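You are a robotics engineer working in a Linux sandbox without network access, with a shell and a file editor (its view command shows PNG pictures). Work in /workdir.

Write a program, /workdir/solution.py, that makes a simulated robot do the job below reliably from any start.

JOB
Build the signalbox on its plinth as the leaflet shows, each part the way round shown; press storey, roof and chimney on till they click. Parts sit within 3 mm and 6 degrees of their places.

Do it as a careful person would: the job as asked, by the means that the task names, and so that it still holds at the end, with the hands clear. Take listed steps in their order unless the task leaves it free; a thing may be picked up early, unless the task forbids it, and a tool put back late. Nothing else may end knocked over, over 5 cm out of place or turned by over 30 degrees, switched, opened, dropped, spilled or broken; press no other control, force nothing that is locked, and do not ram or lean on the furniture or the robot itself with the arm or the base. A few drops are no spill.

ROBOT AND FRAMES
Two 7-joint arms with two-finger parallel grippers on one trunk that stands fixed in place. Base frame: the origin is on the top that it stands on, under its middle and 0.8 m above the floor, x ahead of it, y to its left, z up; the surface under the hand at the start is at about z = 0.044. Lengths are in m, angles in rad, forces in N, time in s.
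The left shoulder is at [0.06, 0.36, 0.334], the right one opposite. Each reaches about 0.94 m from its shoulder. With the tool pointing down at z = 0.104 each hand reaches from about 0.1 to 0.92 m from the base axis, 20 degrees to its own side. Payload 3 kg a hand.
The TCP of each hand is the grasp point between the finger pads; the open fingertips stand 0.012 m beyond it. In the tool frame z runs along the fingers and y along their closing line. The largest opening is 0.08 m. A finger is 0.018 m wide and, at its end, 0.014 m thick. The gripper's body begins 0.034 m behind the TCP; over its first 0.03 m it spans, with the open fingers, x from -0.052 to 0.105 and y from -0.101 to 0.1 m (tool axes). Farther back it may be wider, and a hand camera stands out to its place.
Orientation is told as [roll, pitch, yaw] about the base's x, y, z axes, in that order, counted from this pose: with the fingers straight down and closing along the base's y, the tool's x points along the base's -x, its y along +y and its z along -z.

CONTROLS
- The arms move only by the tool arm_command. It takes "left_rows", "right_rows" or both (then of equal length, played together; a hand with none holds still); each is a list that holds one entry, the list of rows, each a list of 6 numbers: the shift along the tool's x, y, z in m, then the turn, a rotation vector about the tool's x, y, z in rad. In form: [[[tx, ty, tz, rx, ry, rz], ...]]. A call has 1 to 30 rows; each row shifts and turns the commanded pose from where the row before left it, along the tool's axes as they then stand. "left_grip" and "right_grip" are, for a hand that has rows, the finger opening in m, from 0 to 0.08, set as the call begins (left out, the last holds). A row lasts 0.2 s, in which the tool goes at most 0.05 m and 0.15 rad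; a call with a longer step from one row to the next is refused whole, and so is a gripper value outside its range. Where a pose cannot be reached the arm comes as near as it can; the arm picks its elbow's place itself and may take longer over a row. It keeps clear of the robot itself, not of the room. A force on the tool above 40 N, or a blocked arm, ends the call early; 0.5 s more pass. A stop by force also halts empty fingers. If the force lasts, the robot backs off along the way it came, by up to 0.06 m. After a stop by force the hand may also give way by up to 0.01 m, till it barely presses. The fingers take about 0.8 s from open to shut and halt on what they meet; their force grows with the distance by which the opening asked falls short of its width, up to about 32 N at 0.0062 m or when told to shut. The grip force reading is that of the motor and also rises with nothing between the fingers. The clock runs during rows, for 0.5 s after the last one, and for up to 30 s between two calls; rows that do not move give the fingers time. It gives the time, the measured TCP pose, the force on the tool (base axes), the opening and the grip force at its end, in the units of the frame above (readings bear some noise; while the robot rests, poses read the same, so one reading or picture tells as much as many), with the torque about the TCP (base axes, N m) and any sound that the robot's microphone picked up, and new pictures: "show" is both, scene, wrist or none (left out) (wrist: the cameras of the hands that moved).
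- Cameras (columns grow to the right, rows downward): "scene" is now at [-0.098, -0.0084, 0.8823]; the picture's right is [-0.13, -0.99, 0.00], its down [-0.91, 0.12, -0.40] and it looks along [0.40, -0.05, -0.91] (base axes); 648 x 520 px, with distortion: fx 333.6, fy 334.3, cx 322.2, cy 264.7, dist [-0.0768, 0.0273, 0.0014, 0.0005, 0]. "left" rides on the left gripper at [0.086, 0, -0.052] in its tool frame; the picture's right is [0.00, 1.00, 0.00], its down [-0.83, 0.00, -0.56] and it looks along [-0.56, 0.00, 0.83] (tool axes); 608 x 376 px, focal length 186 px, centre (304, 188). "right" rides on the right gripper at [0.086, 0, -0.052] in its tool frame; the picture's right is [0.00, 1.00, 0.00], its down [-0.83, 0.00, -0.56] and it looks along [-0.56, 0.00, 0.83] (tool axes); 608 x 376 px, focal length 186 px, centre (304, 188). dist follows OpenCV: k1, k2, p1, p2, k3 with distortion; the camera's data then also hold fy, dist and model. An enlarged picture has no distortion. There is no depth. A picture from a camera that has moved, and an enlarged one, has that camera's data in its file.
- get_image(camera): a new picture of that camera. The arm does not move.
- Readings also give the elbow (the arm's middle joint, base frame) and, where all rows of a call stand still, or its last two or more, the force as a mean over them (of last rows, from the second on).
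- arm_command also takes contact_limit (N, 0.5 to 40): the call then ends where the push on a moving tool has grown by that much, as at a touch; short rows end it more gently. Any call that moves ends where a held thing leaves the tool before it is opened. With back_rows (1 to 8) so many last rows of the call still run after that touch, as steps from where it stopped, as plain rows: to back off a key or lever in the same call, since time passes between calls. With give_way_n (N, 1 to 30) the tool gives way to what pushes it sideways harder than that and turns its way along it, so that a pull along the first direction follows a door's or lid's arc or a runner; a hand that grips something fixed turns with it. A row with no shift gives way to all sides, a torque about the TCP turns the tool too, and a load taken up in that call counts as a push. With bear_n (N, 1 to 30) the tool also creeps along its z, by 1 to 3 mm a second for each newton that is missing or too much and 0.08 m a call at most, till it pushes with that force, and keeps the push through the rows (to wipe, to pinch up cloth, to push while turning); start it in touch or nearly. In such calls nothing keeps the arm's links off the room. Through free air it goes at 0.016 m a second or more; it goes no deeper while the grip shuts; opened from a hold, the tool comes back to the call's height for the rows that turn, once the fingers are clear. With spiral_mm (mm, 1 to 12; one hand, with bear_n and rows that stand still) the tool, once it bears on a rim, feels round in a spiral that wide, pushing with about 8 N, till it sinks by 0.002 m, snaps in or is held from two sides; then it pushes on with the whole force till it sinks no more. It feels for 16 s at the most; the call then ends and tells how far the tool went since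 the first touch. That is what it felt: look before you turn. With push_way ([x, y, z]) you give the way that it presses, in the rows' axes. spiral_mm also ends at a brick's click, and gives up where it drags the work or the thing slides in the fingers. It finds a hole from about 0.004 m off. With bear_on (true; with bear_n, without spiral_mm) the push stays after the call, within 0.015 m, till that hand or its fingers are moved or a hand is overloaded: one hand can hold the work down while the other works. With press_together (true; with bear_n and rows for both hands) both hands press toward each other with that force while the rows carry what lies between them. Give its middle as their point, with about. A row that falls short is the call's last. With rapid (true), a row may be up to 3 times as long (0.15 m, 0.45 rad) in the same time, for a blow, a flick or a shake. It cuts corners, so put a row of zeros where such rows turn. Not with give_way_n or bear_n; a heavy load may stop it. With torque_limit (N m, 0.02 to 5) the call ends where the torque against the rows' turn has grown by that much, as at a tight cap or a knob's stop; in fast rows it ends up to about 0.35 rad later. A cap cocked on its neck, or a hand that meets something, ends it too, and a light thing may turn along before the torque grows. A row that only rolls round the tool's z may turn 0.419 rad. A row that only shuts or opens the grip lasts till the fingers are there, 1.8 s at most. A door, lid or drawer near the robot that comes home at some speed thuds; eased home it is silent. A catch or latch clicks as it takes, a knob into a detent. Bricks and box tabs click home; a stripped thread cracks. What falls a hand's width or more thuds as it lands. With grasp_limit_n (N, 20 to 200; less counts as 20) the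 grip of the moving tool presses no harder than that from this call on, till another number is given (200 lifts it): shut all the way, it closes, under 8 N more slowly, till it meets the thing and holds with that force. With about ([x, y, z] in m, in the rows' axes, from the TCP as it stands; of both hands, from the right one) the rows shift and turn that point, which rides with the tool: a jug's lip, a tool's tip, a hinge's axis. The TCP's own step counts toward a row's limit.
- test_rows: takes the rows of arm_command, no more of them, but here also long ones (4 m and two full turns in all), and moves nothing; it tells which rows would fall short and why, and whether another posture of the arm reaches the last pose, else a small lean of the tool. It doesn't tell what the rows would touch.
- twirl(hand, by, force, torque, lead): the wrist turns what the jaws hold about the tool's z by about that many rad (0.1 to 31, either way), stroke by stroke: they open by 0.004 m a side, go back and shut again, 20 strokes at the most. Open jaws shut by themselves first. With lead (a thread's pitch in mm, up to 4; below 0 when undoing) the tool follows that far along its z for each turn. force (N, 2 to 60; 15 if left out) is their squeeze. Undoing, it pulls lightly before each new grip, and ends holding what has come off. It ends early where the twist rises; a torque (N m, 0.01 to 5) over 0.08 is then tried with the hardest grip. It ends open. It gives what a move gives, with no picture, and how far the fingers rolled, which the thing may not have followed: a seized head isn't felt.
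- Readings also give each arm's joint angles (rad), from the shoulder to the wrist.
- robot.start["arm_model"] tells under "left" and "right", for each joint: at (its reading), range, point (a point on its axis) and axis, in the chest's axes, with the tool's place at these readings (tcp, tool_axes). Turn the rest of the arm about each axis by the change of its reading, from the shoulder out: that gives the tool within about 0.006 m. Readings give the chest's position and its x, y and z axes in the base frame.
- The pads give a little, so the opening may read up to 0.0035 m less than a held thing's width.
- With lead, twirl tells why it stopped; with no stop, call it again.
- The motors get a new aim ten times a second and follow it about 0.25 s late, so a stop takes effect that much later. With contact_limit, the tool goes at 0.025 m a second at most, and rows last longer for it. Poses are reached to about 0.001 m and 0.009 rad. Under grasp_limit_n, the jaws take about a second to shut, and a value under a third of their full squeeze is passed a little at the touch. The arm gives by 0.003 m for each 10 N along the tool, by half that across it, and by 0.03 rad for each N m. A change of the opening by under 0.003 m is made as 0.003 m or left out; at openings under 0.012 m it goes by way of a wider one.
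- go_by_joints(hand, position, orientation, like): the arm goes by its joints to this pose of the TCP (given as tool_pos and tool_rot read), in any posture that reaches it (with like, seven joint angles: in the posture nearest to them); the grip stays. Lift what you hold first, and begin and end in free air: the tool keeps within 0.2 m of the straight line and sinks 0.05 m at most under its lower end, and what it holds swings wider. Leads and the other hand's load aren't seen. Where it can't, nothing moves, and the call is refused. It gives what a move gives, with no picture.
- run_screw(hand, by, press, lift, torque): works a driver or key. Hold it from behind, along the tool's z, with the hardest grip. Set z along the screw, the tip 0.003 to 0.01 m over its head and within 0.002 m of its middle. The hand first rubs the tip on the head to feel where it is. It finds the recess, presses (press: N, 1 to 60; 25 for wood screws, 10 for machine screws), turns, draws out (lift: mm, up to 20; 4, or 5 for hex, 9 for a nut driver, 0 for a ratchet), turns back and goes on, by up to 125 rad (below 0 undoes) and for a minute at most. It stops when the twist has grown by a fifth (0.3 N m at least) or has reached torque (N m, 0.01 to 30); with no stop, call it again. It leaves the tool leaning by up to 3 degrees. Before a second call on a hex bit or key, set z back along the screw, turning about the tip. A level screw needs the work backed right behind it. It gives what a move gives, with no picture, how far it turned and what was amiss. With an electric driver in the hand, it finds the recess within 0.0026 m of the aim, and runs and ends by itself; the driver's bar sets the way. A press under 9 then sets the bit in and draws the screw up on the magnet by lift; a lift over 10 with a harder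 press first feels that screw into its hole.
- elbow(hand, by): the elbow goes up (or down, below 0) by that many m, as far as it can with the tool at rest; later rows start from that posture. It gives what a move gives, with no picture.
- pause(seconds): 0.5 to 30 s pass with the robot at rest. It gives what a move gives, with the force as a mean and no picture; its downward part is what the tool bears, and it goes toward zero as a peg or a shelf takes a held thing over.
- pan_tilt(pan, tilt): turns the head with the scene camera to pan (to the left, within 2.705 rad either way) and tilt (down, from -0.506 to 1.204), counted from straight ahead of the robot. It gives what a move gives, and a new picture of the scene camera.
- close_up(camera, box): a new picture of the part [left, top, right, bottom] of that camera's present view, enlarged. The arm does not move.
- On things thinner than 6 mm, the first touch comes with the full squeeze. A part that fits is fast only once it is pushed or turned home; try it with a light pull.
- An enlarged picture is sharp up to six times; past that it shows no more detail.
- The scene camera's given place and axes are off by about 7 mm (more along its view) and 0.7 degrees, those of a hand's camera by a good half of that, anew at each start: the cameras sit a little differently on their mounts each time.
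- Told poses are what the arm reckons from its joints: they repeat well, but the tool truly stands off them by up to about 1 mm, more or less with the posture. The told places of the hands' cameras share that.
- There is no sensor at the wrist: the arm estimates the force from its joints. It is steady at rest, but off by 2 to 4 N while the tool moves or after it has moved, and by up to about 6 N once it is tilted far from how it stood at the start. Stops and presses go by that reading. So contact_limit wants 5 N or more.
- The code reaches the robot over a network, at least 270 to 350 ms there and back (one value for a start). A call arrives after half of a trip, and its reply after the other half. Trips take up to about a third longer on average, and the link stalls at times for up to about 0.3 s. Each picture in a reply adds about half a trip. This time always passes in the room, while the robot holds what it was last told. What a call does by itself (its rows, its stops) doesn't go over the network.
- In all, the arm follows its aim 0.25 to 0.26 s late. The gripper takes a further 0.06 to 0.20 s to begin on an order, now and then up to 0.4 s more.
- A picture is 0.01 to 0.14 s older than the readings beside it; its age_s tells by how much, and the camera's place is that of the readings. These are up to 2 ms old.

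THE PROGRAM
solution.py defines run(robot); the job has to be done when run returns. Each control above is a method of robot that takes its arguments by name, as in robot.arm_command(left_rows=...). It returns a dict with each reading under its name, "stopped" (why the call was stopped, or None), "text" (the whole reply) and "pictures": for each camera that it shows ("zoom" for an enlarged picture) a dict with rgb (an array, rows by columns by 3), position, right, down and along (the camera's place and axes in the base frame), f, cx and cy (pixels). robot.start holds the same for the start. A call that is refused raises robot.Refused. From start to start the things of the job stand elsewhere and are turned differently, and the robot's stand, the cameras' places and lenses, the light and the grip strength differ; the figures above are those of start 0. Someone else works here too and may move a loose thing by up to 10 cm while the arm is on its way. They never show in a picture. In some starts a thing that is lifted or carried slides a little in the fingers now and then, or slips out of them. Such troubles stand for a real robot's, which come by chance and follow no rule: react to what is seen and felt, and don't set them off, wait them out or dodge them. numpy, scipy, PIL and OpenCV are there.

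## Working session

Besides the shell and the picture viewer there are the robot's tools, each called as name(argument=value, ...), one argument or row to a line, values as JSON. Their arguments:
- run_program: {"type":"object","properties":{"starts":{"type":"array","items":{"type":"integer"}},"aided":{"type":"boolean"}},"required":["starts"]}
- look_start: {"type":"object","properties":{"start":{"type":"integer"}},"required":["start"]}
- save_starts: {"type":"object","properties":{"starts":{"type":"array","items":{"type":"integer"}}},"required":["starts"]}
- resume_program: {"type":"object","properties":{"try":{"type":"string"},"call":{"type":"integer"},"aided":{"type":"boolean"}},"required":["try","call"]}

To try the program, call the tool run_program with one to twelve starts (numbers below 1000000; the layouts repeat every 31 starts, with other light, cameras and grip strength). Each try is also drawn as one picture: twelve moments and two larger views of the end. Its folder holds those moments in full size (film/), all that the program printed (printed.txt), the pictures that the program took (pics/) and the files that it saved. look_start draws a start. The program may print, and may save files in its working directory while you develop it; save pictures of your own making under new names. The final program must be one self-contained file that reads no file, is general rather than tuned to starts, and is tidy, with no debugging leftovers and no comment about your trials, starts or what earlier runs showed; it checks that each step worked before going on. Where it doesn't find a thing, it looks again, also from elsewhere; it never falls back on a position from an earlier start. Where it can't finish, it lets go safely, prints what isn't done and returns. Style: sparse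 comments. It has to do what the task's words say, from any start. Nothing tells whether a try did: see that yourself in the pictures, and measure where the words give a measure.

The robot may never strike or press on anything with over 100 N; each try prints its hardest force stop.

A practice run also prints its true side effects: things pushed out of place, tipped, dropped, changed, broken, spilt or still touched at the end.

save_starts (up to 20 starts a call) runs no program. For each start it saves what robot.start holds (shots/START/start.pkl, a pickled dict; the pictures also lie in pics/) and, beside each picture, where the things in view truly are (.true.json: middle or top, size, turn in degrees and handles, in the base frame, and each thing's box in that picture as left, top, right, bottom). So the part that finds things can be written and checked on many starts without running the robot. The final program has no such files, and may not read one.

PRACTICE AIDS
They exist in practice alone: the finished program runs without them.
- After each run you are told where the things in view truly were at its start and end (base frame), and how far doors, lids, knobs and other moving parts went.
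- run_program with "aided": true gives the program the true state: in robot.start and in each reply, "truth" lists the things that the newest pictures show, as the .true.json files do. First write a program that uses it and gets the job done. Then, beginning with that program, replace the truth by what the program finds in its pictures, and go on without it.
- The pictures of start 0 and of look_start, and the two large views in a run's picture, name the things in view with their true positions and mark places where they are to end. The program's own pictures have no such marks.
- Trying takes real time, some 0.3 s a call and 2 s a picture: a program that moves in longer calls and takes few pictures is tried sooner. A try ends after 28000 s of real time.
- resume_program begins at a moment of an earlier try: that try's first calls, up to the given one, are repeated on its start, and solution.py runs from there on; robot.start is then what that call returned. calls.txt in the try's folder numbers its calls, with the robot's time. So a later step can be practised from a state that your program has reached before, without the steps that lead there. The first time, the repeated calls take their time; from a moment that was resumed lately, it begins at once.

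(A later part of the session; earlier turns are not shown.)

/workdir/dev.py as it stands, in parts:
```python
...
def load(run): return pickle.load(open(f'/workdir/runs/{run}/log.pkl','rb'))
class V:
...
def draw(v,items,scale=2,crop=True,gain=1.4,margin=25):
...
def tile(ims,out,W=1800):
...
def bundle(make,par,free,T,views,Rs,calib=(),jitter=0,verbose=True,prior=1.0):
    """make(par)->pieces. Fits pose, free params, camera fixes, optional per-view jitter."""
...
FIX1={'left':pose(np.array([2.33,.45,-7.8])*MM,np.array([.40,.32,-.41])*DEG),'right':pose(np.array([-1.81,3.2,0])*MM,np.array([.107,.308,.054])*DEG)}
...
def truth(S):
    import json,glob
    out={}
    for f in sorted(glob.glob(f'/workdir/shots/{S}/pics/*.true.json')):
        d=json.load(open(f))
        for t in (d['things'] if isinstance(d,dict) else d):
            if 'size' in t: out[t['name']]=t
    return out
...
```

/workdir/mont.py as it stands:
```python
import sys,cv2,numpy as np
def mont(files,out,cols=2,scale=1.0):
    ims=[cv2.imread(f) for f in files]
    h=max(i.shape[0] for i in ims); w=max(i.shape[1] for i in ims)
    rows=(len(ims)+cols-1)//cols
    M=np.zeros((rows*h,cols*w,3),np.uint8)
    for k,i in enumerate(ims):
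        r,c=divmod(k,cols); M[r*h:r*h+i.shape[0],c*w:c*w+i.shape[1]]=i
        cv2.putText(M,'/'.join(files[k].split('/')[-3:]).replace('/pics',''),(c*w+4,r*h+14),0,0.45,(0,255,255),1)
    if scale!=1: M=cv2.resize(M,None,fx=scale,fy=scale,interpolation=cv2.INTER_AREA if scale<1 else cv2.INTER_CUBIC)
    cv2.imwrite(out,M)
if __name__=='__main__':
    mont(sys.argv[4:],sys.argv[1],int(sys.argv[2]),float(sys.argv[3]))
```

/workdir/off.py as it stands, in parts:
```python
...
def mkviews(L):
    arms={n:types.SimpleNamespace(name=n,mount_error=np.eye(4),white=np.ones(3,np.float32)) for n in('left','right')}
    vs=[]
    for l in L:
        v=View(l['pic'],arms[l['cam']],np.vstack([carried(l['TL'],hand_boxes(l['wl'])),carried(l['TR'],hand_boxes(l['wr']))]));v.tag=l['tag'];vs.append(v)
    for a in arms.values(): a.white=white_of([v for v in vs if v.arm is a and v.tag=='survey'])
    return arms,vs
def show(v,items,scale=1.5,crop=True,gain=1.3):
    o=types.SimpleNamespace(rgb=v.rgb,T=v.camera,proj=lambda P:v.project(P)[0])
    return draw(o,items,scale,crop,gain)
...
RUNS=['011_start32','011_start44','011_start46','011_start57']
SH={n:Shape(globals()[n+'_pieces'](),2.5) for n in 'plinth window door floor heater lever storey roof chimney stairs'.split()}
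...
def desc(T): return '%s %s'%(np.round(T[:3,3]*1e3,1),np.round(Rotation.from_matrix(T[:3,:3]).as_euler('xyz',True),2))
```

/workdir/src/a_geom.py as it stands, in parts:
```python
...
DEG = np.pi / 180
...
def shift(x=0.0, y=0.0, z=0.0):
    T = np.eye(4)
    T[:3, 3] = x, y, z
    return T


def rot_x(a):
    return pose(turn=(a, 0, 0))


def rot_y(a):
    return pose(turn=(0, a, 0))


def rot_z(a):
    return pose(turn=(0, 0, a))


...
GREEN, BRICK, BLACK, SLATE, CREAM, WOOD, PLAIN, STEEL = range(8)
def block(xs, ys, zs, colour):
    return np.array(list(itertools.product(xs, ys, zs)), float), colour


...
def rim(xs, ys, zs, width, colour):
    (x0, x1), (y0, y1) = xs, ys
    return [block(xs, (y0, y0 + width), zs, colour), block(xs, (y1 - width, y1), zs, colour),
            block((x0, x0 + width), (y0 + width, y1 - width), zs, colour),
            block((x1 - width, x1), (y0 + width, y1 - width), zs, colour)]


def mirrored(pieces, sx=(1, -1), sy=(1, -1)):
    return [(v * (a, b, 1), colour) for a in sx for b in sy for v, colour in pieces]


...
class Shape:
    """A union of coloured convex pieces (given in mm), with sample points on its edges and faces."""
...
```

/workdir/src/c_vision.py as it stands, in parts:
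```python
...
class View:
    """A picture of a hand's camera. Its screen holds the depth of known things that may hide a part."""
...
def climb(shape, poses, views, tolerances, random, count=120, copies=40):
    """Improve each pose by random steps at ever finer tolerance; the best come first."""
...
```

View /workdir/start0/pics/000_scene.png

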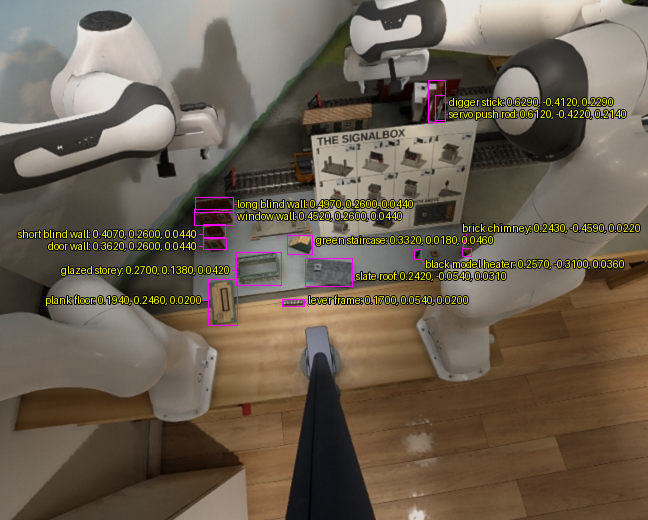

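```bash
cd /workdir; ls v | head -100; cat summ.py; python3 summ.py | cut -c1-260 | head -40; cat shots/0/pics/000_scene.true.json | head -c 1500
```

```text
a.png
b.png
import json,pickle,glob,collections,os
import numpy as np
rows=collections.defaultdict(list)
for s in range(31):
    if not os.path.exists(f'shots/{s}'): continue
    d=pickle.load(open(f'shots/{s}/start.pkl','rb'))
    p=d['pictures']['scene']
    print(s,p['position'],p['along'],p['f'],p['rgb'].shape,d.get('head pan, tilt'),d['left_tool_pos'],d['right_tool_pos'],d['pictures']['left']['f'],d['pictures']['left']['rgb'].shape)
    for t in json.load(open(f'shots/{s}/pics/000_scene.true.json'))['things']:
        if 'size' in t: rows[t['name']].append((s,t['centre'],t['size'],t['yaw'],t['tilt'],t['foot_top_z']))
for k,v in rows.items():
    print(k)
    for r in v: print('  ',*r)
0 [-0.098  -0.0084  0.8823] [ 0.4004 -0.0542 -0.9147] 333.6 (520, 648, 3) [-0.134, 1.155] [0.4231, 0.2375, 0.3395] [0.625, -0.2478, 0.294] 186.2 (376, 608, 3)
1 [-0.1014 -0.1056  1.0208] [ 0.4929  0.032  -0.8695] 608.8 (520, 648, 3) None [0.438, 0.2082, 0.3649] [0.6179, -0.2873, 0.3528] 186.2 (376, 608, 3)
2 [-0.0927 -0.0114  0.8871] [ 0.4643 -0.079  -0.8822] 340.4 (520, 648, 3) [-0.169, 1.08] [0.5002, 0.2518, 0.3166] [0.5996, -0.1682, 0.3048] 186.2 (376, 608, 3)
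3 [-0.0984 -0.0033  0.8817] [ 0.3943 -0.0212 -0.9187] 319.6 (520, 648, 3) [-0.054, 1.164] [0.423, 0.238, 0.3597] [0.5981, -0.1064, 0.3487] 186.2 (376, 608, 3)
4 [-0.0977 -0.0057  0.8823] [ 0.4028 -0.0369 -0.9145] 286.9 (520, 648, 3) [-0.091, 1.154] [0.4123, 0.2556, 0.2678] [0.6658, -0.1507, 0.2674] 186.2 (376, 608, 3)
5 [-0.0987 -0.008   0.8817] [ 0.3919 -0.0513 -0.9186] 269.0 (520, 648, 3) [-0.131, 1.164] [0.4613, 0.2625, 0.286] [0.6154, -0.1471, 0.3301] 186.2 (376, 608, 3)
6 [-0.0958  0.0016  0.8837] [ 0.4241  0.0101 -0.9055] 315.8 (520, 648, 3) [0.024, 1.133] [0.4255, 0.3641, 0.3489] [0.482, -0.0613, 0.3577] 186.2 (376, 608, 3)
7 [-0.0958  0.002   0.8836] [ 0.423   0.0131 -0.9061] 351.0 (520, 648, 3) [0.031, 1.134] [0.3955, 0.2813, 0.3039] [0.5071, -0.1213, 0.3516] 186.2 (376, 608, 3)
8 [-0.093  -0.0135  0.8873] [ 0.4629 -0.0938 -0.8814] 356.3 (520, 648, 3) [-0.199, 1.079] [0.4441, 0.1947, 0.3082] [0.6232, -0.2887, 0.2841] 186.2 (376, 608, 3)
9 [-0.0902  0.073   1.0269] [ 0.3836 -0.1009 -0.918 ] 630.3 (520, 648, 3) None [0.5115, 0.1993, 0.3495] [0.5468, -0.2297, 0.2632] 186.2 (376, 608, 3)
10 [-0.0939  0.0013  0.8852] [ 0.4444  0.0086 -0.8958] 320.2 (520, 648, 3) [0.019, 1.11] [0.3891, 0.2901, 0.3472] [0.5534, -0.0832, 0.3238] 186.2 (376, 608, 3)
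11 [-9.110e-02 -1.000e-04  8.877e-01] [ 4.781e-01 -6.000e-04 -8.783e-01] 287.3 (520, 648, 3) [-0.002, 1.072] [0.4236, 0.2909, 0.2707] [0.5983, -0.1668, 0.3327] 186.2 (376, 608, 3)
12 [-0.117   0.3469  0.9132] [ 0.4332 -0.3828 -0.816 ] 605.9 (520, 648, 3) None [0.4109, 0.2565, 0.359] [0.5418, -0.1487, 0.2915] 186.2 (376, 608, 3)
13 [-0.0734 -1.1714  0.3748] [ 0.3208  0.9298 -0.1803] 647.8 (520, 648, 3) None [0.4516, 0.2803, 0.3255] [0.5525, -0.1858, 0.3647] 186.2 (376, 608, 3)
14 [-9.480e-02  5.000e-04  8.844e-01] [ 0.435   0.0034 -0.9004] 311.1 (520, 648, 3) [0.009, 1.121] [0.5018, 0.2482, 0.3066] [0.6214, -0.1883, 0.2577] 186.2 (376, 608, 3)
15 [-0.0962 -0.0019  0.8833] [ 0.4187 -0.0132 -0.908 ] 286.8 (520, 648, 3) [-0.031, 1.138] [0.5221, 0.2029, 0.3024] [0.534, -0.1872, 0.2916] 186.2 (376, 608, 3)
16 [-0.0917 -0.0117  0.8881] [ 0.4758 -0.0819 -0.8757] 332.9 (520, 648, 3) [-0.171, 1.066] [0.4462, 0.258, 0.274] [0.54, -0.156, 0.3069] 186.2 (376, 608, 3)
17 [-0.0893 -0.0031  0.8895] [ 0.4996 -0.0221 -0.8659] 315.1 (520, 648, 3) [-0.044, 1.047] [0.4027, 0.2707, 0.3541] [0.6761, -0.0434, 0.3139] 186.2 (376, 608, 3)
18 [-0.0959 -0.0078  0.884 ] [ 0.4252 -0.0523 -0.9036] 360.6 (520, 648, 3) [-0.122, 1.127] [0.5058, 0.2414, 0.3153] [0.4743, -0.2542, 0.2887] 186.2 (376, 608, 3)
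19 [-0.0948  0.0099  0.8851] [ 0.4383  0.0669 -0.8963] 264.8 (520, 648, 3) [0.152, 1.112] [0.3983, 0.2772, 0.2746] [0.629, -0.0964, 0.292] 186.2 (376, 608, 3)
20 [-0.0987  0.0186  0.8836] [ 0.4036  0.1226 -0.9067] 276.2 (520, 648, 3) [0.295, 1.136] [0.364, 0.3722, 0.2885] [0.5689, -0.0606, 0.317] 186.2 (376, 608, 3)
21 [-0.0953 -0.0036  0.8841] [ 0.4288 -0.0236 -0.9031] 344.6 (520, 648, 3) [-0.056, 1.127] [0.4132, 0.255, 0.3428] [0.6234, -0.1245, 0.3334] 186.2 (376, 608, 3)
22 [-0.0964 -0.0077  0.8836] [ 0.4195 -0.0509 -0.9063] 304.3 (520, 648, 3) [-0.12, 1.134] [0.4899, 0.2302, 0.3547] [0.59, -0.2004, 0.2639] 186.2 (376, 608, 3)
23 [-0.0921  0.0065  0.881 ] [ 0.4427  0.0424 -0.8956] 354.8 (520, 648, 3) [0.096, 1.11] [0.4387, 0.3394, 0.3636] [0.5544, -0.0779, 0.3246] 186.2 (376, 608, 3)
24 [-0.1134 -0.0998  1.0259] [ 0.3979  0.0547 -0.9158] 538.1 (520, 648, 3) None [0.3992, 0.2756, 0.2848] [0.5158, -0.137, 0.3623] 186.2 (376, 608, 3)
25 [-0.2541  0.0251  1.3809] [ 0.3577 -0.0834 -0.9301] 647.8 (520, 648, 3) None [0.417, 0.2481, 0.2981] [0.5723, -0.1933, 0.2602] 186.2 (376, 608, 3)
26 [-9.54e-02 -1.00e-04  8.84e-01] [ 4.280e-01 -4.000e-04 -9.038e-01] 294.1 (520, 648, 3) [0.0, 1.129] [0.4903, 0.2651, 0.2769] [0.6611, -0.219, 0.3057] 186.2 (376, 608, 3)
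27 [-0.0769 -0.0738  1.0105] [ 0.3912  0.0293 -0.9198] 572.6 (520, 648, 3) None [0.4869, 0.2252, 0.3415] [0.5078, -0.108, 0.3386] 186.2 (376, 608, 3)
28 [-0.0567  0.023   1.0037] [ 0.3647 -0.0655 -0.9288] 455.4 (520, 648, 3) None [0.4179, 0.3208, 0.3653] [0.5783, -0.1917, 0.3357] 186.2 (376, 608, 3)
29 [-0.0608 -0.9555  0.3454] [ 0.3085  0.9214 -0.2363] 647.8 (520, 648, 3) None [0.4365, 0.2118, 0.3511] [0.5272, -0.1878, 0.36] 186.2 (376, 608, 3)
30 [-0.1006 -0.0093  0.8804] [ 0.3719 -0.0588 -0.9264] 323.4 (520, 648, 3) [-0.157, 1.185] [0.525, 0.1935, 0.3049] [0.6181, -0.3152, 0.3404] 186.2 (376, 608, 3)
long blind wall
   0 [0.497, 0.26, 0.044] [0.097, 0.004, 0.06] -90.0 0 [0.014, 0.074]
   1 [0.497, 0.21, 0.044] [0.097, 0.004, 0.06] -90.0 0 [0.014, 0.074]
   2 [0.497, 0.26, 0.044] [0.097, 0.004, 0.06] -90.0 0 [0.014, 0.074]
   3 [0.497, 0.26, 0.044] [0.097, 0.004, 0.06] -90.0 0 [0.014, 0.074]
   4 [0.497, 0.26, 0.044] [0.097, 0.004, 0.06] -90.0 0 [0.014, 0.074]
   5 [0.497, 0.26, 0.044] [0.097, 0.004, 0.06] -90.0 0 [0.014, 0.074]
   6 [0.497, 0.31, 0.044] [0.097, 0.004, 0.06] -90.0 0 [0.014, 0.074]
   7 [0.497, 0.26, 0.044] [0.097, 0.004, 0.06] -90.0 0 [0.014, 0.074]
{"time_s": 0.0, "things": [{"name": "long blind wall", "centre": [0.497, 0.26, 0.044], "size": [0.097, 0.004, 0.06], "yaw": -90.0, "tilt": 0, "foot_top_z": [0.014, 0.074], "box": [195, 197, 233, 212]}, {"name": "short blind wall", "centre": [0.407, 0.26, 0.044], "size": [0.045, 0.004, 0.06], "yaw": -90.0, "tilt": 0, "foot_top_z": [0.014, 0.074], "box": [203, 224, 225, 237]}, {"name": "door wall", "centre": [0.362, 0.26, 0.044], "size": [0.045, 0.004, 0.06], "yaw": -90.0, "tilt": 0, "foot_top_z": [0.014, 0.074], "box": [203, 238, 226, 249]}, {"name": "window wall", "centre": [0.452, 0.26, 0.044], "size": [0.097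, 0.004, 0.06], "yaw": -90.0, "tilt": 0, "foot_top_z": [0.014, 0.074], "box": [194, 209, 233, 225]}, {"name": "plank floor", "centre": [0.194, 0.246, 0.02], "size": [0.116, 0.064, 0.018], "yaw": 1.0, "tilt": 14, "foot_top_z": [-0.003, 0.043], "box": [208, 279, 237, 325]}, {"name": "lever frame", "centre": [0.17, 0.054, 0.02], "size": [0.056, 0.012, 0.039], "yaw": 85.0, "tilt": 0, "foot_top_z": [0.0, 0.039], "box": [282, 299, 304, 306]}, {"name": "black model heater", "centre": [0.257, -0.31, 0.036], "size": [0.013, 0.013, 0.044], "yaw": -90.0, "tilt": 0, "foot_top_z": [0.014, 0.058], "box": [414, 249, 421, 259]}, {"name": "green staircase", "centre": [0.332, 0.018, 0.046], "size": [0.022, 0.066, 0.064], "yaw": 151.0, "tilt": 0, "foot_top_z": [0.014, 0.078], "box": [287, 235, 312, 254]}, {"name": "glazed storey", "centre": [0.27, 0.138, 0.042], "size": [0.112, 0.058, 0.05Traceback (most recent call last):
  File "/workdir/summ.py", line 13, in <module>
    for r in v: print('  ',*r)
                ~~~~~^^^^^^^^^
BrokenPipeError: [Errno 32] Broken pipe
```

```bash
cd /workdir; ls runs; for r in runs/00[4-9]* runs/01*; do echo $r $(ls $r/pics 2>/dev/null | wc -l); done; python3 - <<'E'
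import pickle,glob,collections
for f in sorted(glob.glob('/workdir/runs/*/log.pkl')):
    L=pickle.load(open(f,'rb'))
    print(f,[(i,l.get('tag')) for i,l in enumerate(L)][:60] if '011' not in f else collections.Counter(l['tag'] for l in L))
E
```

```text
002_start1
004_start1
005_start1
006_start1
007_start1
008_start19
009_start19
010_start19
011_start32
011_start44
011_start46
011_start57
runs/004_start1 44
runs/005_start1 54
runs/006_start1 112
runs/007_start1 6
runs/008_start19 112
runs/009_start19 6
runs/010_start19 10
runs/011_start32 68
runs/011_start44 72
runs/011_start46 68
runs/011_start57 70
/workdir/runs/005_start1/log.pkl [(0, ''), (1, ''), (2, ''), (3, ''), (4, ''), (5, ''), (6, ''), (7, ''), (8, ''), (9, ''), (10, ''), (11, ''), (12, ''), (13, ''), (14, ''), (15, ''), (16, ''), (17, ''), (18, ''), (19, ''), (20, ''), (21, ''), (22, ''), (23, '')]
/workdir/runs/006_start1/log.pkl [(0, 'hand'), (1, 'hand'), (2, 'hand'), (3, 'hand'), (4, 'fingers'), (5, 'hand'), (6, 'plinth'), (7, 'plinth'), (8, 'plinth'), (9, 'plinth'), (10, 'plinth'), (11, 'plinth'), (12, 'stairs'), (13, 'stairs'), (14, 'stairs'), (15, 'stairs'), (16, 'stairs'), (17, 'stairs'), (18, 'chim'), (19, 'chim'), (20, 'chim'), (21, 'chim'), (22, 'chim'), (23, 'chim'), (24, 'chim'), (25, 'heater'), (26, 'heater'), (27, 'lever'), (28, 'lever'), (29, 'lever'), (30, 'lever'), (31, 'roof'), (32, 'roof'), (33, 'roof'), (34, 'roof'), (35, 'storey'), (36, 'storey'), (37, 'storey'), (38, 'storey'), (39, 'storey'), (40, 'storey'), (41, 'floor'), (42, 'floor'), (43, 'floor'), (44, 'floor'), (45, 'floor'), (46, 'floor'), (47, 'walls'), (48, 'walls'), (49, 'walls'), (50, 'walls'), (51, 'walls'), (52, 'leaflet')]
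/workdir/runs/008_start19/log.pkl [(0, 'plinth'), (1, 'plinth'), (2, 'plinth'), (3, 'plinth'), (4, 'plinth'), (5, 'storey'), (6, 'storey'), (7, 'storey'), (8, 'storey'), (9, 'storey'), (10, 'storey'), (11, 'storey'), (12, 'roof'), (13, 'roof'), (14, 'roof'), (15, 'roof'), (16, 'roof'), (17, 'roof'), (18, 'lever'), (19, 'lever'), (20, 'lever'), (21, 'lever'), (22, 'lever'), (23, 'lever'), (24, 'stairs'), (25, 'stairs'), (26, 'stairs'), (27, 'stairs'), (28, 'stairs'), (29, 'stairs'), (30, 'heater'), (31, 'heater'), (32, 'heater'), (33, 'heater'), (34, 'chimney'), (35, 'chimney'), (36, 'chimney'), (37, 'chimney'), (38, 'walls'), (39, 'walls'), (40, 'walls'), (41, 'walls'), (42, 'walls'), (43, 'plinth'), (44, 'plinth'), (45, 'plinth'), (46, 'plinth'), (47, 'plinth'), (48, 'floor'), (49, 'floor'), (50, 'floor'), (51, 'floor'), (52, 'floor')]
/workdir/runs/011_start32/log.pkl Counter({'survey': 9, 'plinth': 8, 'glazed storey': 2, 'plank floor': 2, 'walls': 2, 'slate roof': 2, 'lever frame': 2, 'green staircase': 2, 'black model heater': 2})
/workdir/runs/011_start44/log.pkl Counter({'survey': 9, 'plinth': 8, 'glazed storey': 2, 'plank floor': 2, 'slate roof': 2, 'walls': 2, 'lever frame': 2, 'green staircase': 2, 'black model heater': 2, 'brick chimney': 2})
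/workdir/runs/011_start46/log.pkl Counter({'survey': 9, 'plinth': 8, 'plank floor': 2, 'walls': 2, 'slate roof': 2, 'lever frame': 2, 'green staircase': 2, 'brick chimney': 2, 'glazed storey': 1, 'black model heater': 1})
/workdir/runs/011_start57/log.pkl Counter({'survey': 9, 'plinth': 8, 'glazed storey': 2, 'plank floor': 2, 'lever frame': 2, 'green staircase': 2, 'walls': 2, 'slate roof': 2, 'black model heater': 2, 'brick chimney': 1})
```

```bash
cd /workdir; ls runs/004_start1/pics | head -50; python3 - <<'E'
from dev import *
L=load('006_start1')
cv2.imwrite('v/a.png',cv2.resize(L[52]['pic']['rgb'][...,::-1],None,fx=2.5,fy=2.5,interpolation=cv2.INTER_CUBIC))
E
python3 mont.py v/b.png 4 0.7 $(ls runs/004_start1/pics/*.png | head -22)
```

```text
000_left.json
000_left.png
000_right.json
000_right.png
000_scene.json
000_scene.png
001_zoom.json
001_zoom.png
002_zoom.json
002_zoom.png
003_zoom.json
003_zoom.png
004_zoom.json
004_zoom.png
005_zoom.json
005_zoom.png
006_zoom.json
006_zoom.png
007_zoom.json
007_zoom.png
008_zoom.json
008_zoom.png
009_zoom.json
009_zoom.png
010_zoom.json
010_zoom.png
011_zoom.json
011_zoom.png
012_zoom.json
012_zoom.png
014_zoom.json
014_zoom.png
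015_zoom.json
015_zoom.png
016_zoom.json
016_zoom.png
017_zoom.json
017_zoom.png
018_zoom.json
018_zoom.png
019_zoom.json
019_zoom.png
020_zoom.json
020_zoom.png
```

View /workdir/v/b.png

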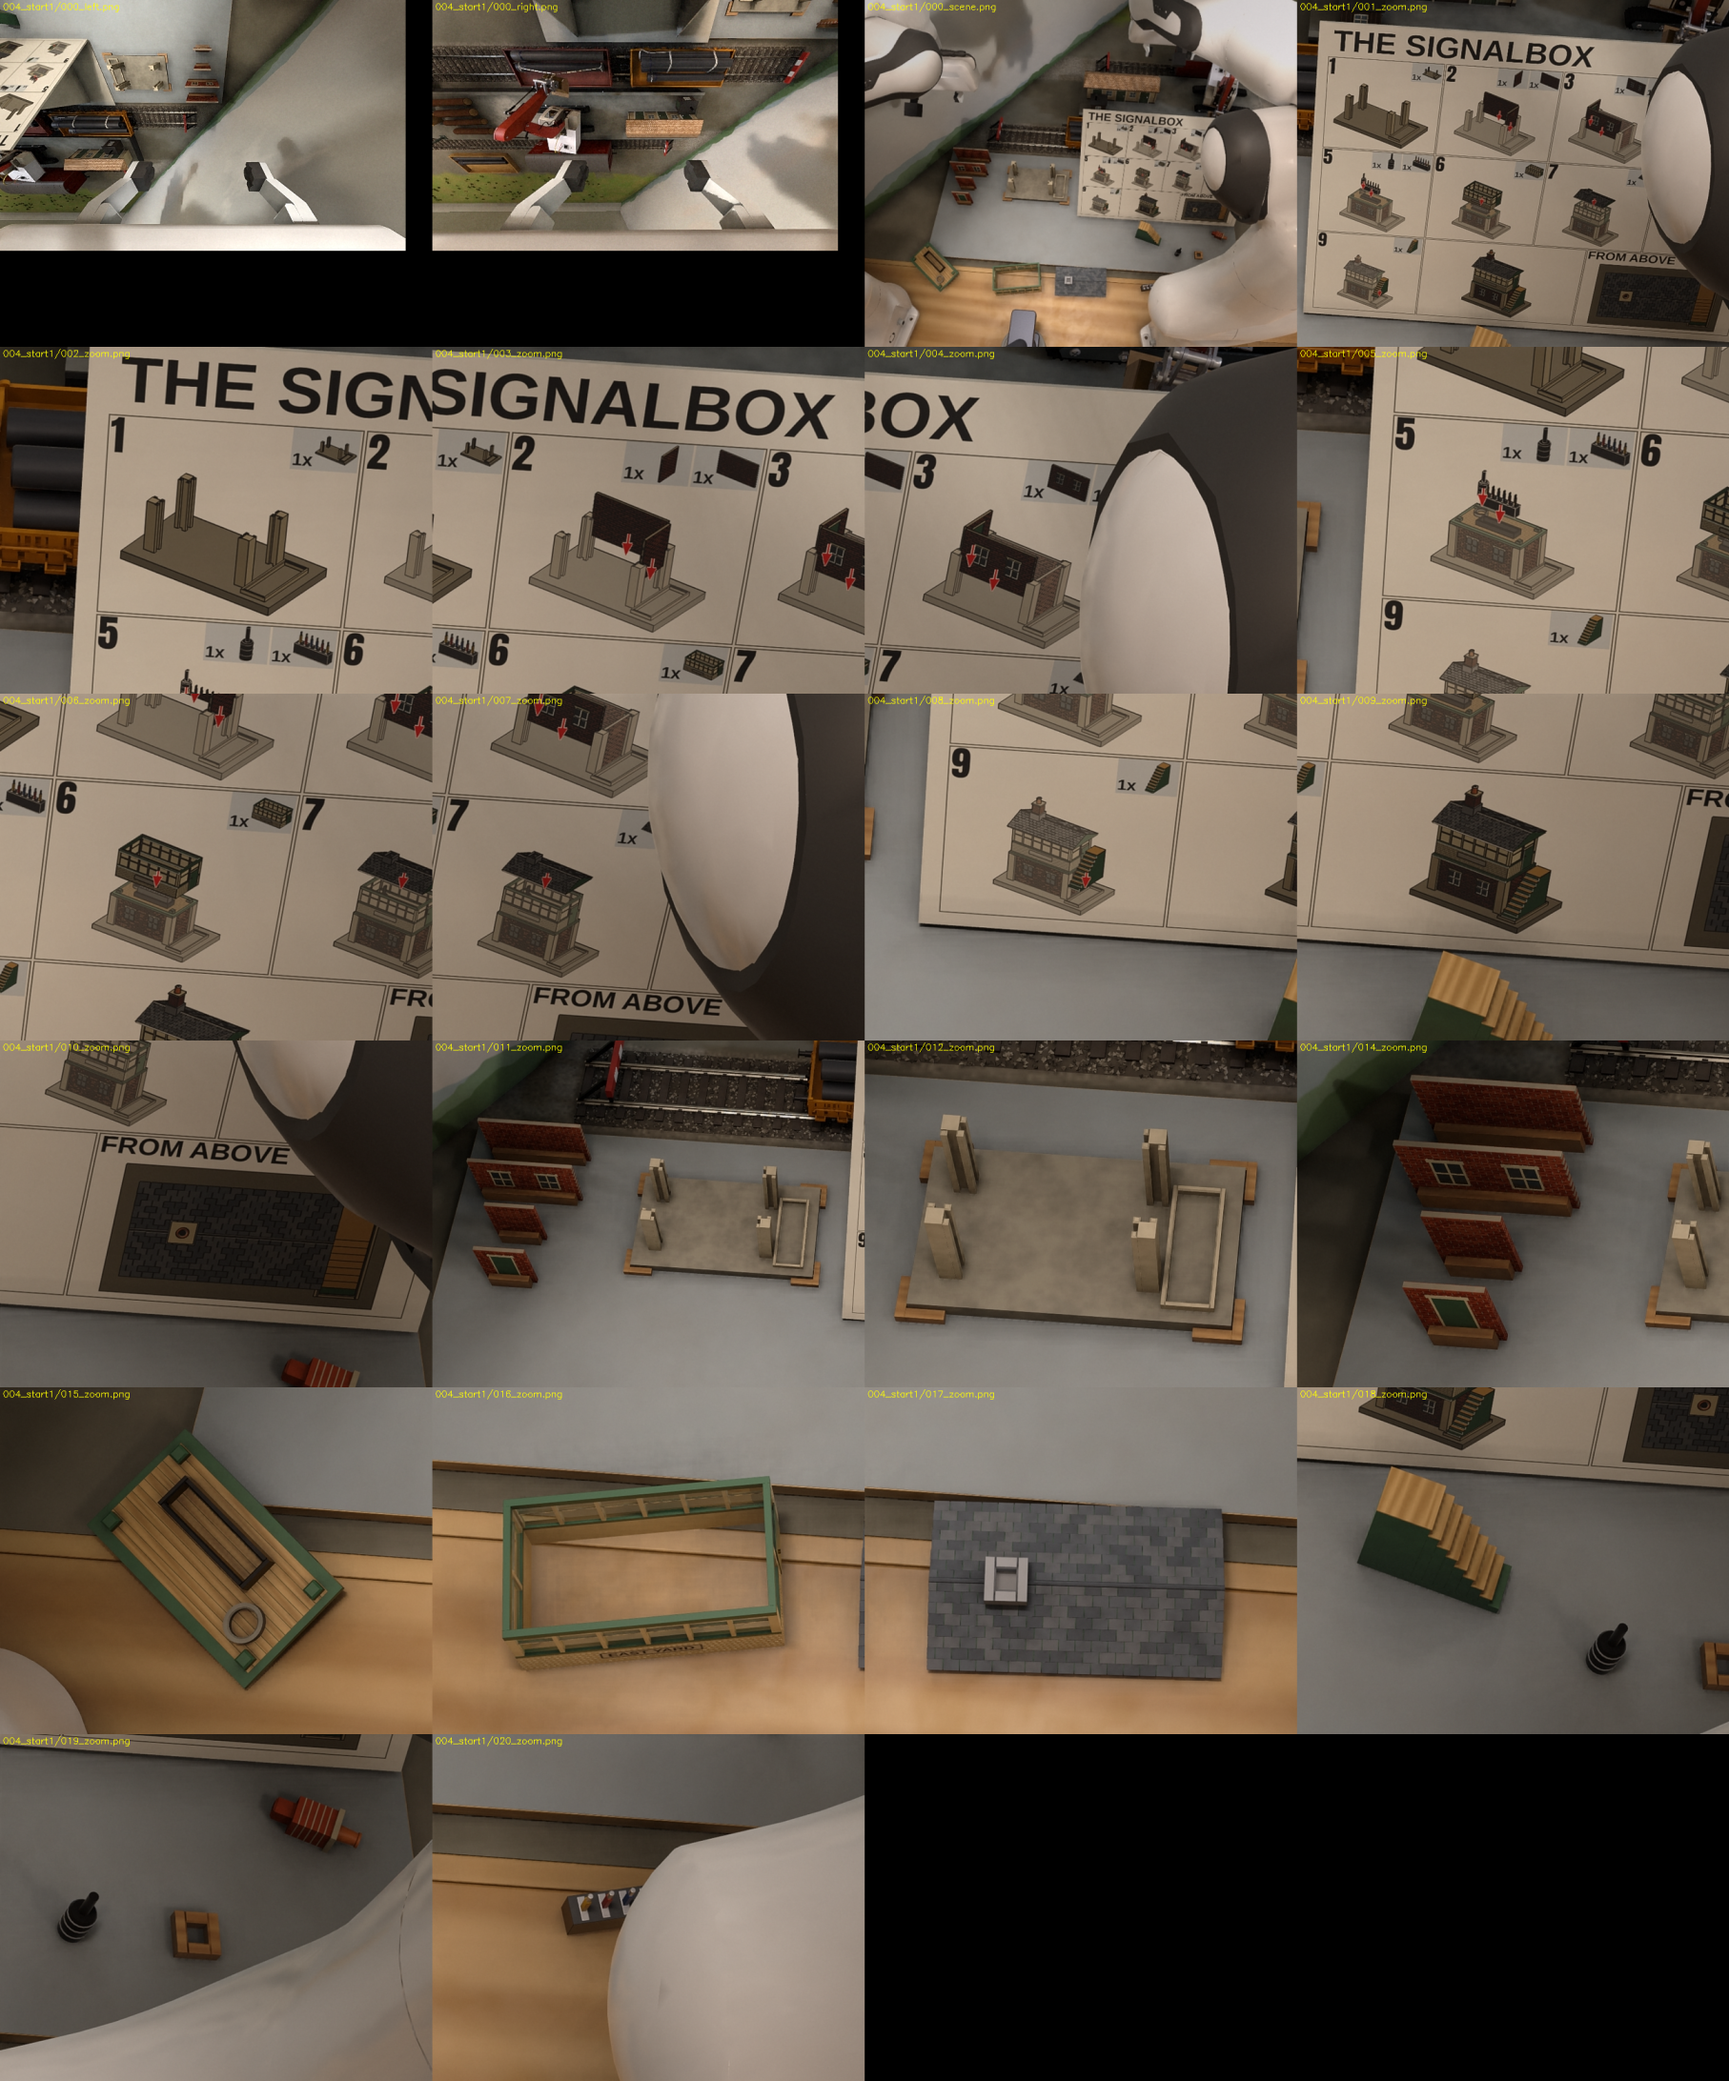

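```bash
cd /workdir; cat m19.py; cat > t.py <<'E'
from off import *
cal=pickle.load(open('cal.pkl','rb'))
ims=[]
for run in RUNS:
    L=load(run);arms,vs=mkviews(L)
    for h,a in arms.items(): a.mount_error=cal[run][0][h]
    t=L[-1]['truth']['plank floor'];print(run,t)
    fv=[v for v in vs if v.tag=='plank floor']
    c=np.array(t['centre'])
    T0=np.array([shift(*c)@rot_z(t['yaw']*DEG)@rot_x(a)@rot_y(b)@shift(0,0,-0.009) for a in (-.3,0,.3) for b in (-.3,0,.3)])
    P,s=climb(SH['floor'],T0,fv,[0.008]*6+[0.004]*6+[0.002]*6,rng,200)
    F=fit(SH['floor'],P[0],fv);print(s[:3],desc(F.pose),F.share)
    ims+=[show(v,[(SH['floor'],F.pose)],2) for v in fv]
tile(ims,'v/a.png')
E
python3 t.py
```

```text
from dev import *
L=load('008_start19');FIX=pickle.load(open('fix19.pkl','rb'));TR=L[-1]['truth']
def views(tag):
    out=[]
    for l in L:
        if l['tag']==tag: v=V(l);v.fix=FIX[v.hand];out.append(v)
    return out
def P0(n): t=TR[n];return shift(t['centre'][0],t['centre'][1]+0.0005,t['foot_top_z'][0]-0.0005)@rot_z(t['yaw']*DEG)
FRONT=rot_x(np.pi/2);BACK=rot_z(np.pi)@FRONT;RIGHT=rot_z(np.pi/2)@FRONT;LEFT=rot_z(-np.pi/2)@FRONT
def facing(vs,T):
    return sorted(vs,key=lambda v:-unit(v.T[:3,3]-T[:3,3])@T[:3,2])
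011_start32 {'name': 'plank floor', 'centre': [0.179, 0.252, 0.018], 'size': [0.116, 0.064, 0.018], 'yaw': 53.0, 'tilt': 11, 'foot_top_z': [-0.003, 0.038]}
[0.431 0.431 0.431] [181.5 252.9   9.2] [-9.3  -7.29 52.34] 0.7580872011251758
011_start44 {'name': 'plank floor', 'centre': [0.321, 0.336, 0.021], 'size': [0.116, 0.064, 0.018], 'yaw': -3.0, 'tilt': 29, 'foot_top_z': [-0.004, 0.046]}
[0.471 0.465 0.465] [321.  332.4  12.1] [-29.73  -1.95  -3.26] 0.7391975308641975
011_start46 {'name': 'plank floor', 'centre': [0.256, 0.289, 0.023], 'size': [0.116, 0.064, 0.018], 'yaw': 25.0, 'tilt': 0, 'foot_top_z': [0.014, 0.032]}
[0.457 0.452 0.452] [256.4 289.2  13.6] [-0.32 -0.28 24.97] 0.7591695501730104
011_start57 {'name': 'plank floor', 'centre': [0.355, 0.348, 0.018], 'size': [0.116, 0.064, 0.018], 'yaw': 12.0, 'tilt': 17, 'foot_top_z': [-0.004, 0.039]}
[0.486 0.479 0.475] [355.6 345.3   7.5] [-16.63   3.66  12.38] 0.7564912280701754
```

View /workdir/v/a.png

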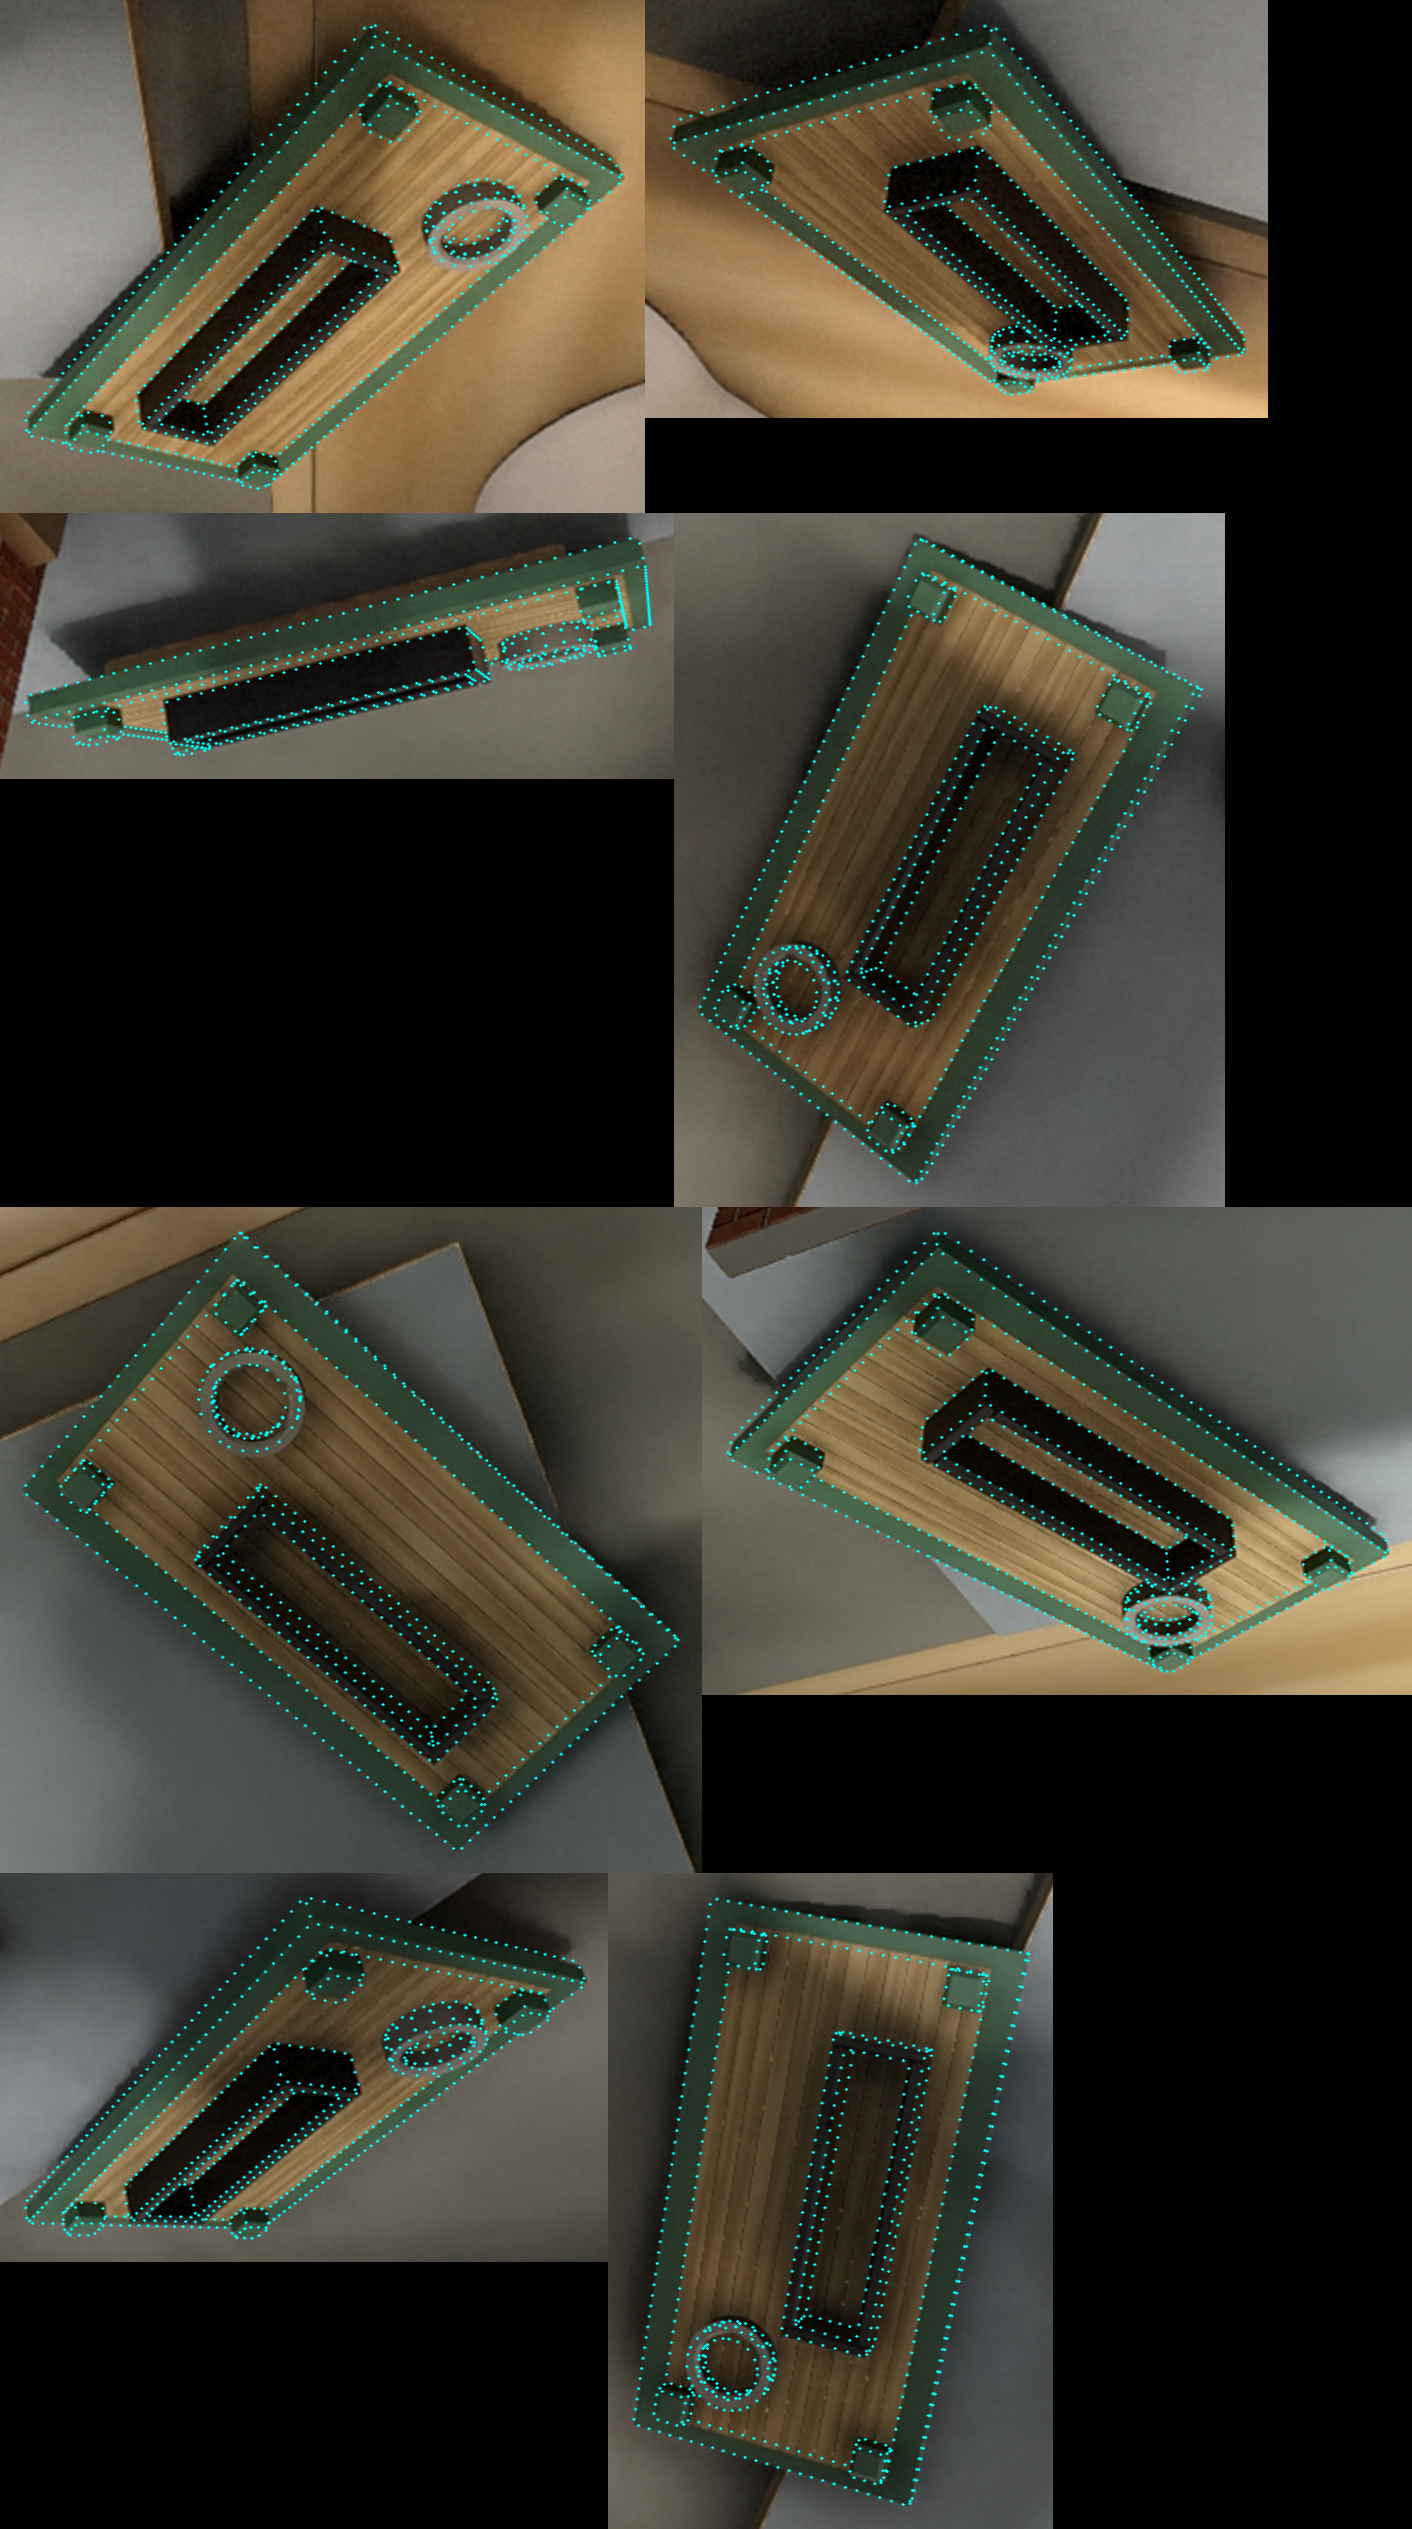

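```bash
cd /workdir; cat > t.py <<'E'
from off import *
cal=pickle.load(open('cal.pkl','rb'))
def make(p):
    angles=np.arange(17)*np.pi/8
    ring=[(np.array([(p['rx']+r*np.cos(a),p['ry']+r*np.sin(a),z) for r in (p['ri'],p['ro']) for a in pair for z in (10,p['rz'])]),STEEL) for pair in zip(angles,angles[1:])]
    return ([block((-58,58),(-32,32),(p['z0'],10),GREEN),block((-p['wx'],p['wx']),(-p['wy'],p['wy']),(9,10.02),WOOD)]+ring
      +mirrored([block((p['px0'],p['px1']),(p['py0'],p['py1']),(10,p['pz']),GREEN)])+rim((p['sx0'],p['sx1']),(p['sy0'],p['sy1']),(10,p['sz']),p['sw'],BLACK))
par=dict(rx=-37,ry=11,ri=6.9,ro=9.3,rz=15,z0=5.3,wx=54,wy=27,px0=46,px1=52.7,py0=19,py1=25.7,pz=14.5,sx0=-25,sx1=37,sy0=-18,sy1=0,sz=18,sw=2.5)
ims=[]
for run in RUNS+['006_start1','008_start19']:
    L=load(run);vs=[]
    for l in L:
        if 'floor' in l['tag']:
            v=V(l);v.fix=cal[run][0][v.hand] if run in cal else (FIX1 if '006' in run else pickle.load(open('fix19.pkl','rb')))[v.hand];vs.append(v)
    t=truth(1)['plank floor'] if '006' in run else L[-1]['truth']['plank floor']
    c=np.array(t['centre'])
    arms={n:types.SimpleNamespace(name=n,mount_error=vs[0].fix,white=np.ones(3,np.float32)) for n in('left','right')}
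    fv=[View(v.l['pic'],arms[v.hand],np.zeros((0,15))) for v in vs]
    T0=np.array([shift(*c)@rot_z(t['yaw']*DEG)@rot_x(a)@rot_y(b)@shift(0,0,-0.009) for a in (-.3,0,.3) for b in (-.3,0,.3)])
    P,s=climb(SH['floor'],T0,fv,[0.008]*6+[0.004]*6+[0.002]*6,rng,200)
    T,p=bundle(make,par,list(par),P[0],vs,[1.2,1,0.8,0.6,0.5],jitter=0.0004)
    if len(vs)>2: ims+=[draw(v,[(Shape(make(p),2.5),T)],2) for v in vs]
tile(ims,'v/a.png',2100)
E
python3 t.py
```

```text
inl 0.7591822835257671 med 0.24369755758915093 T [181.408 252.066   9.466] [-9.127 -7.416 52.308]
{'rx': -37.41, 'ry': 11.8, 'ri': 6.83, 'ro': 9.61, 'rz': 14.56, 'z0': 6.21, 'wx': 54.47, 'wy': 25.99, 'px0': 46.07, 'px1': 52.84, 'py0': 18.72, 'py1': 25.26, 'pz': 13.92, 'sx0': -25.6, 'sx1': 37.02, 'sy0': -17.8, 'sy1': 0.02, 'sz': 18.76, 'sw': 2.04}
inl 0.7636782144630178 med 0.21274609253118473 T [320.804 332.528  11.44 ] [-28.404  -1.721  -3.262]
{'rx': -36.12, 'ry': 11.14, 'ri': 7.2, 'ro': 9.68, 'rz': 14.83, 'z0': 6.27, 'wx': 54.12, 'wy': 25.97, 'px0': 45.71, 'px1': 52.62, 'py0': 18.56, 'py1': 25.36, 'pz': 14.09, 'sx0': -25.07, 'sx1': 36.93, 'sy0': -17.97, 'sy1': 0.15, 'sz': 18.8, 'sw': 2.67}
inl 0.81869883377692 med 0.19820039439181922 T [256.112 289.153  13.454] [ 0.114 -0.001 25.033]
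{'rx': -36.14, 'ry': 11.11, 'ri': 7.27, 'ro': 9.61, 'rz': 14.97, 'z0': 6.18, 'wx': 54.11, 'wy': 25.93, 'px0': 45.65, 'px1': 52.53, 'py0': 18.64, 'py1': 25.57, 'pz': 14.07, 'sx0': -25.05, 'sx1': 36.9, 'sy0': -17.85, 'sy1': 0.04, 'sz': 18.95, 'sw': 2.41}
inl 0.7900095349683816 med 0.22598552718389364 T [355.312 345.127   7.639] [-16.429   3.648  12.376]
{'rx': -36.05, 'ry': 11.01, 'ri': 7.3, 'ro': 9.7, 'rz': 15.11, 'z0': 6.17, 'wx': 54.1, 'wy': 25.99, 'px0': 45.67, 'px1': 52.57, 'py0': 18.6, 'py1': 25.5, 'pz': 14.11, 'sx0': -24.89, 'sx1': 36.98, 'sy0': -17.88, 'sy1': 0.01, 'sz': 18.83, 'sw': 2.59}
inl 0.8071763097574972 med 0.17136519032815095 T [181.281 250.474   7.36 ] [-8.902 -6.684 52.527]
{'rx': -35.98, 'ry': 11.01, 'ri': 7.4, 'ro': 9.66, 'rz': 15.2, 'z0': 5.3, 'wx': 54.11, 'wy': 25.91, 'px0': 46.67, 'px1': 54.01, 'py0': 18.7, 'py1': 25.6, 'pz': 11.58, 'sx0': -25.44, 'sx1': 36.95, 'sy0': -18.07, 'sy1': 1.09, 'sz': 10.14, 'sw': 2.98}
inl 0.7459164153168567 med 0.26142435625355326 T [231.554 288.154   9.445] [ 0.197  0.02  42.001]
{'rx': -36.03, 'ry': 11.0, 'ri': 7.25, 'ro': 9.69, 'rz': 14.91, 'z0': 6.18, 'wx': 54.12, 'wy': 25.95, 'px0': 45.72, 'px1': 52.53, 'py0': 18.72, 'py1': 25.47, 'pz': 13.94, 'sx0': -24.93, 'sx1': 36.95, 'sy0': -17.82, 'sy1': -0.05, 'sz': 18.86, 'sw': 2.31}
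```

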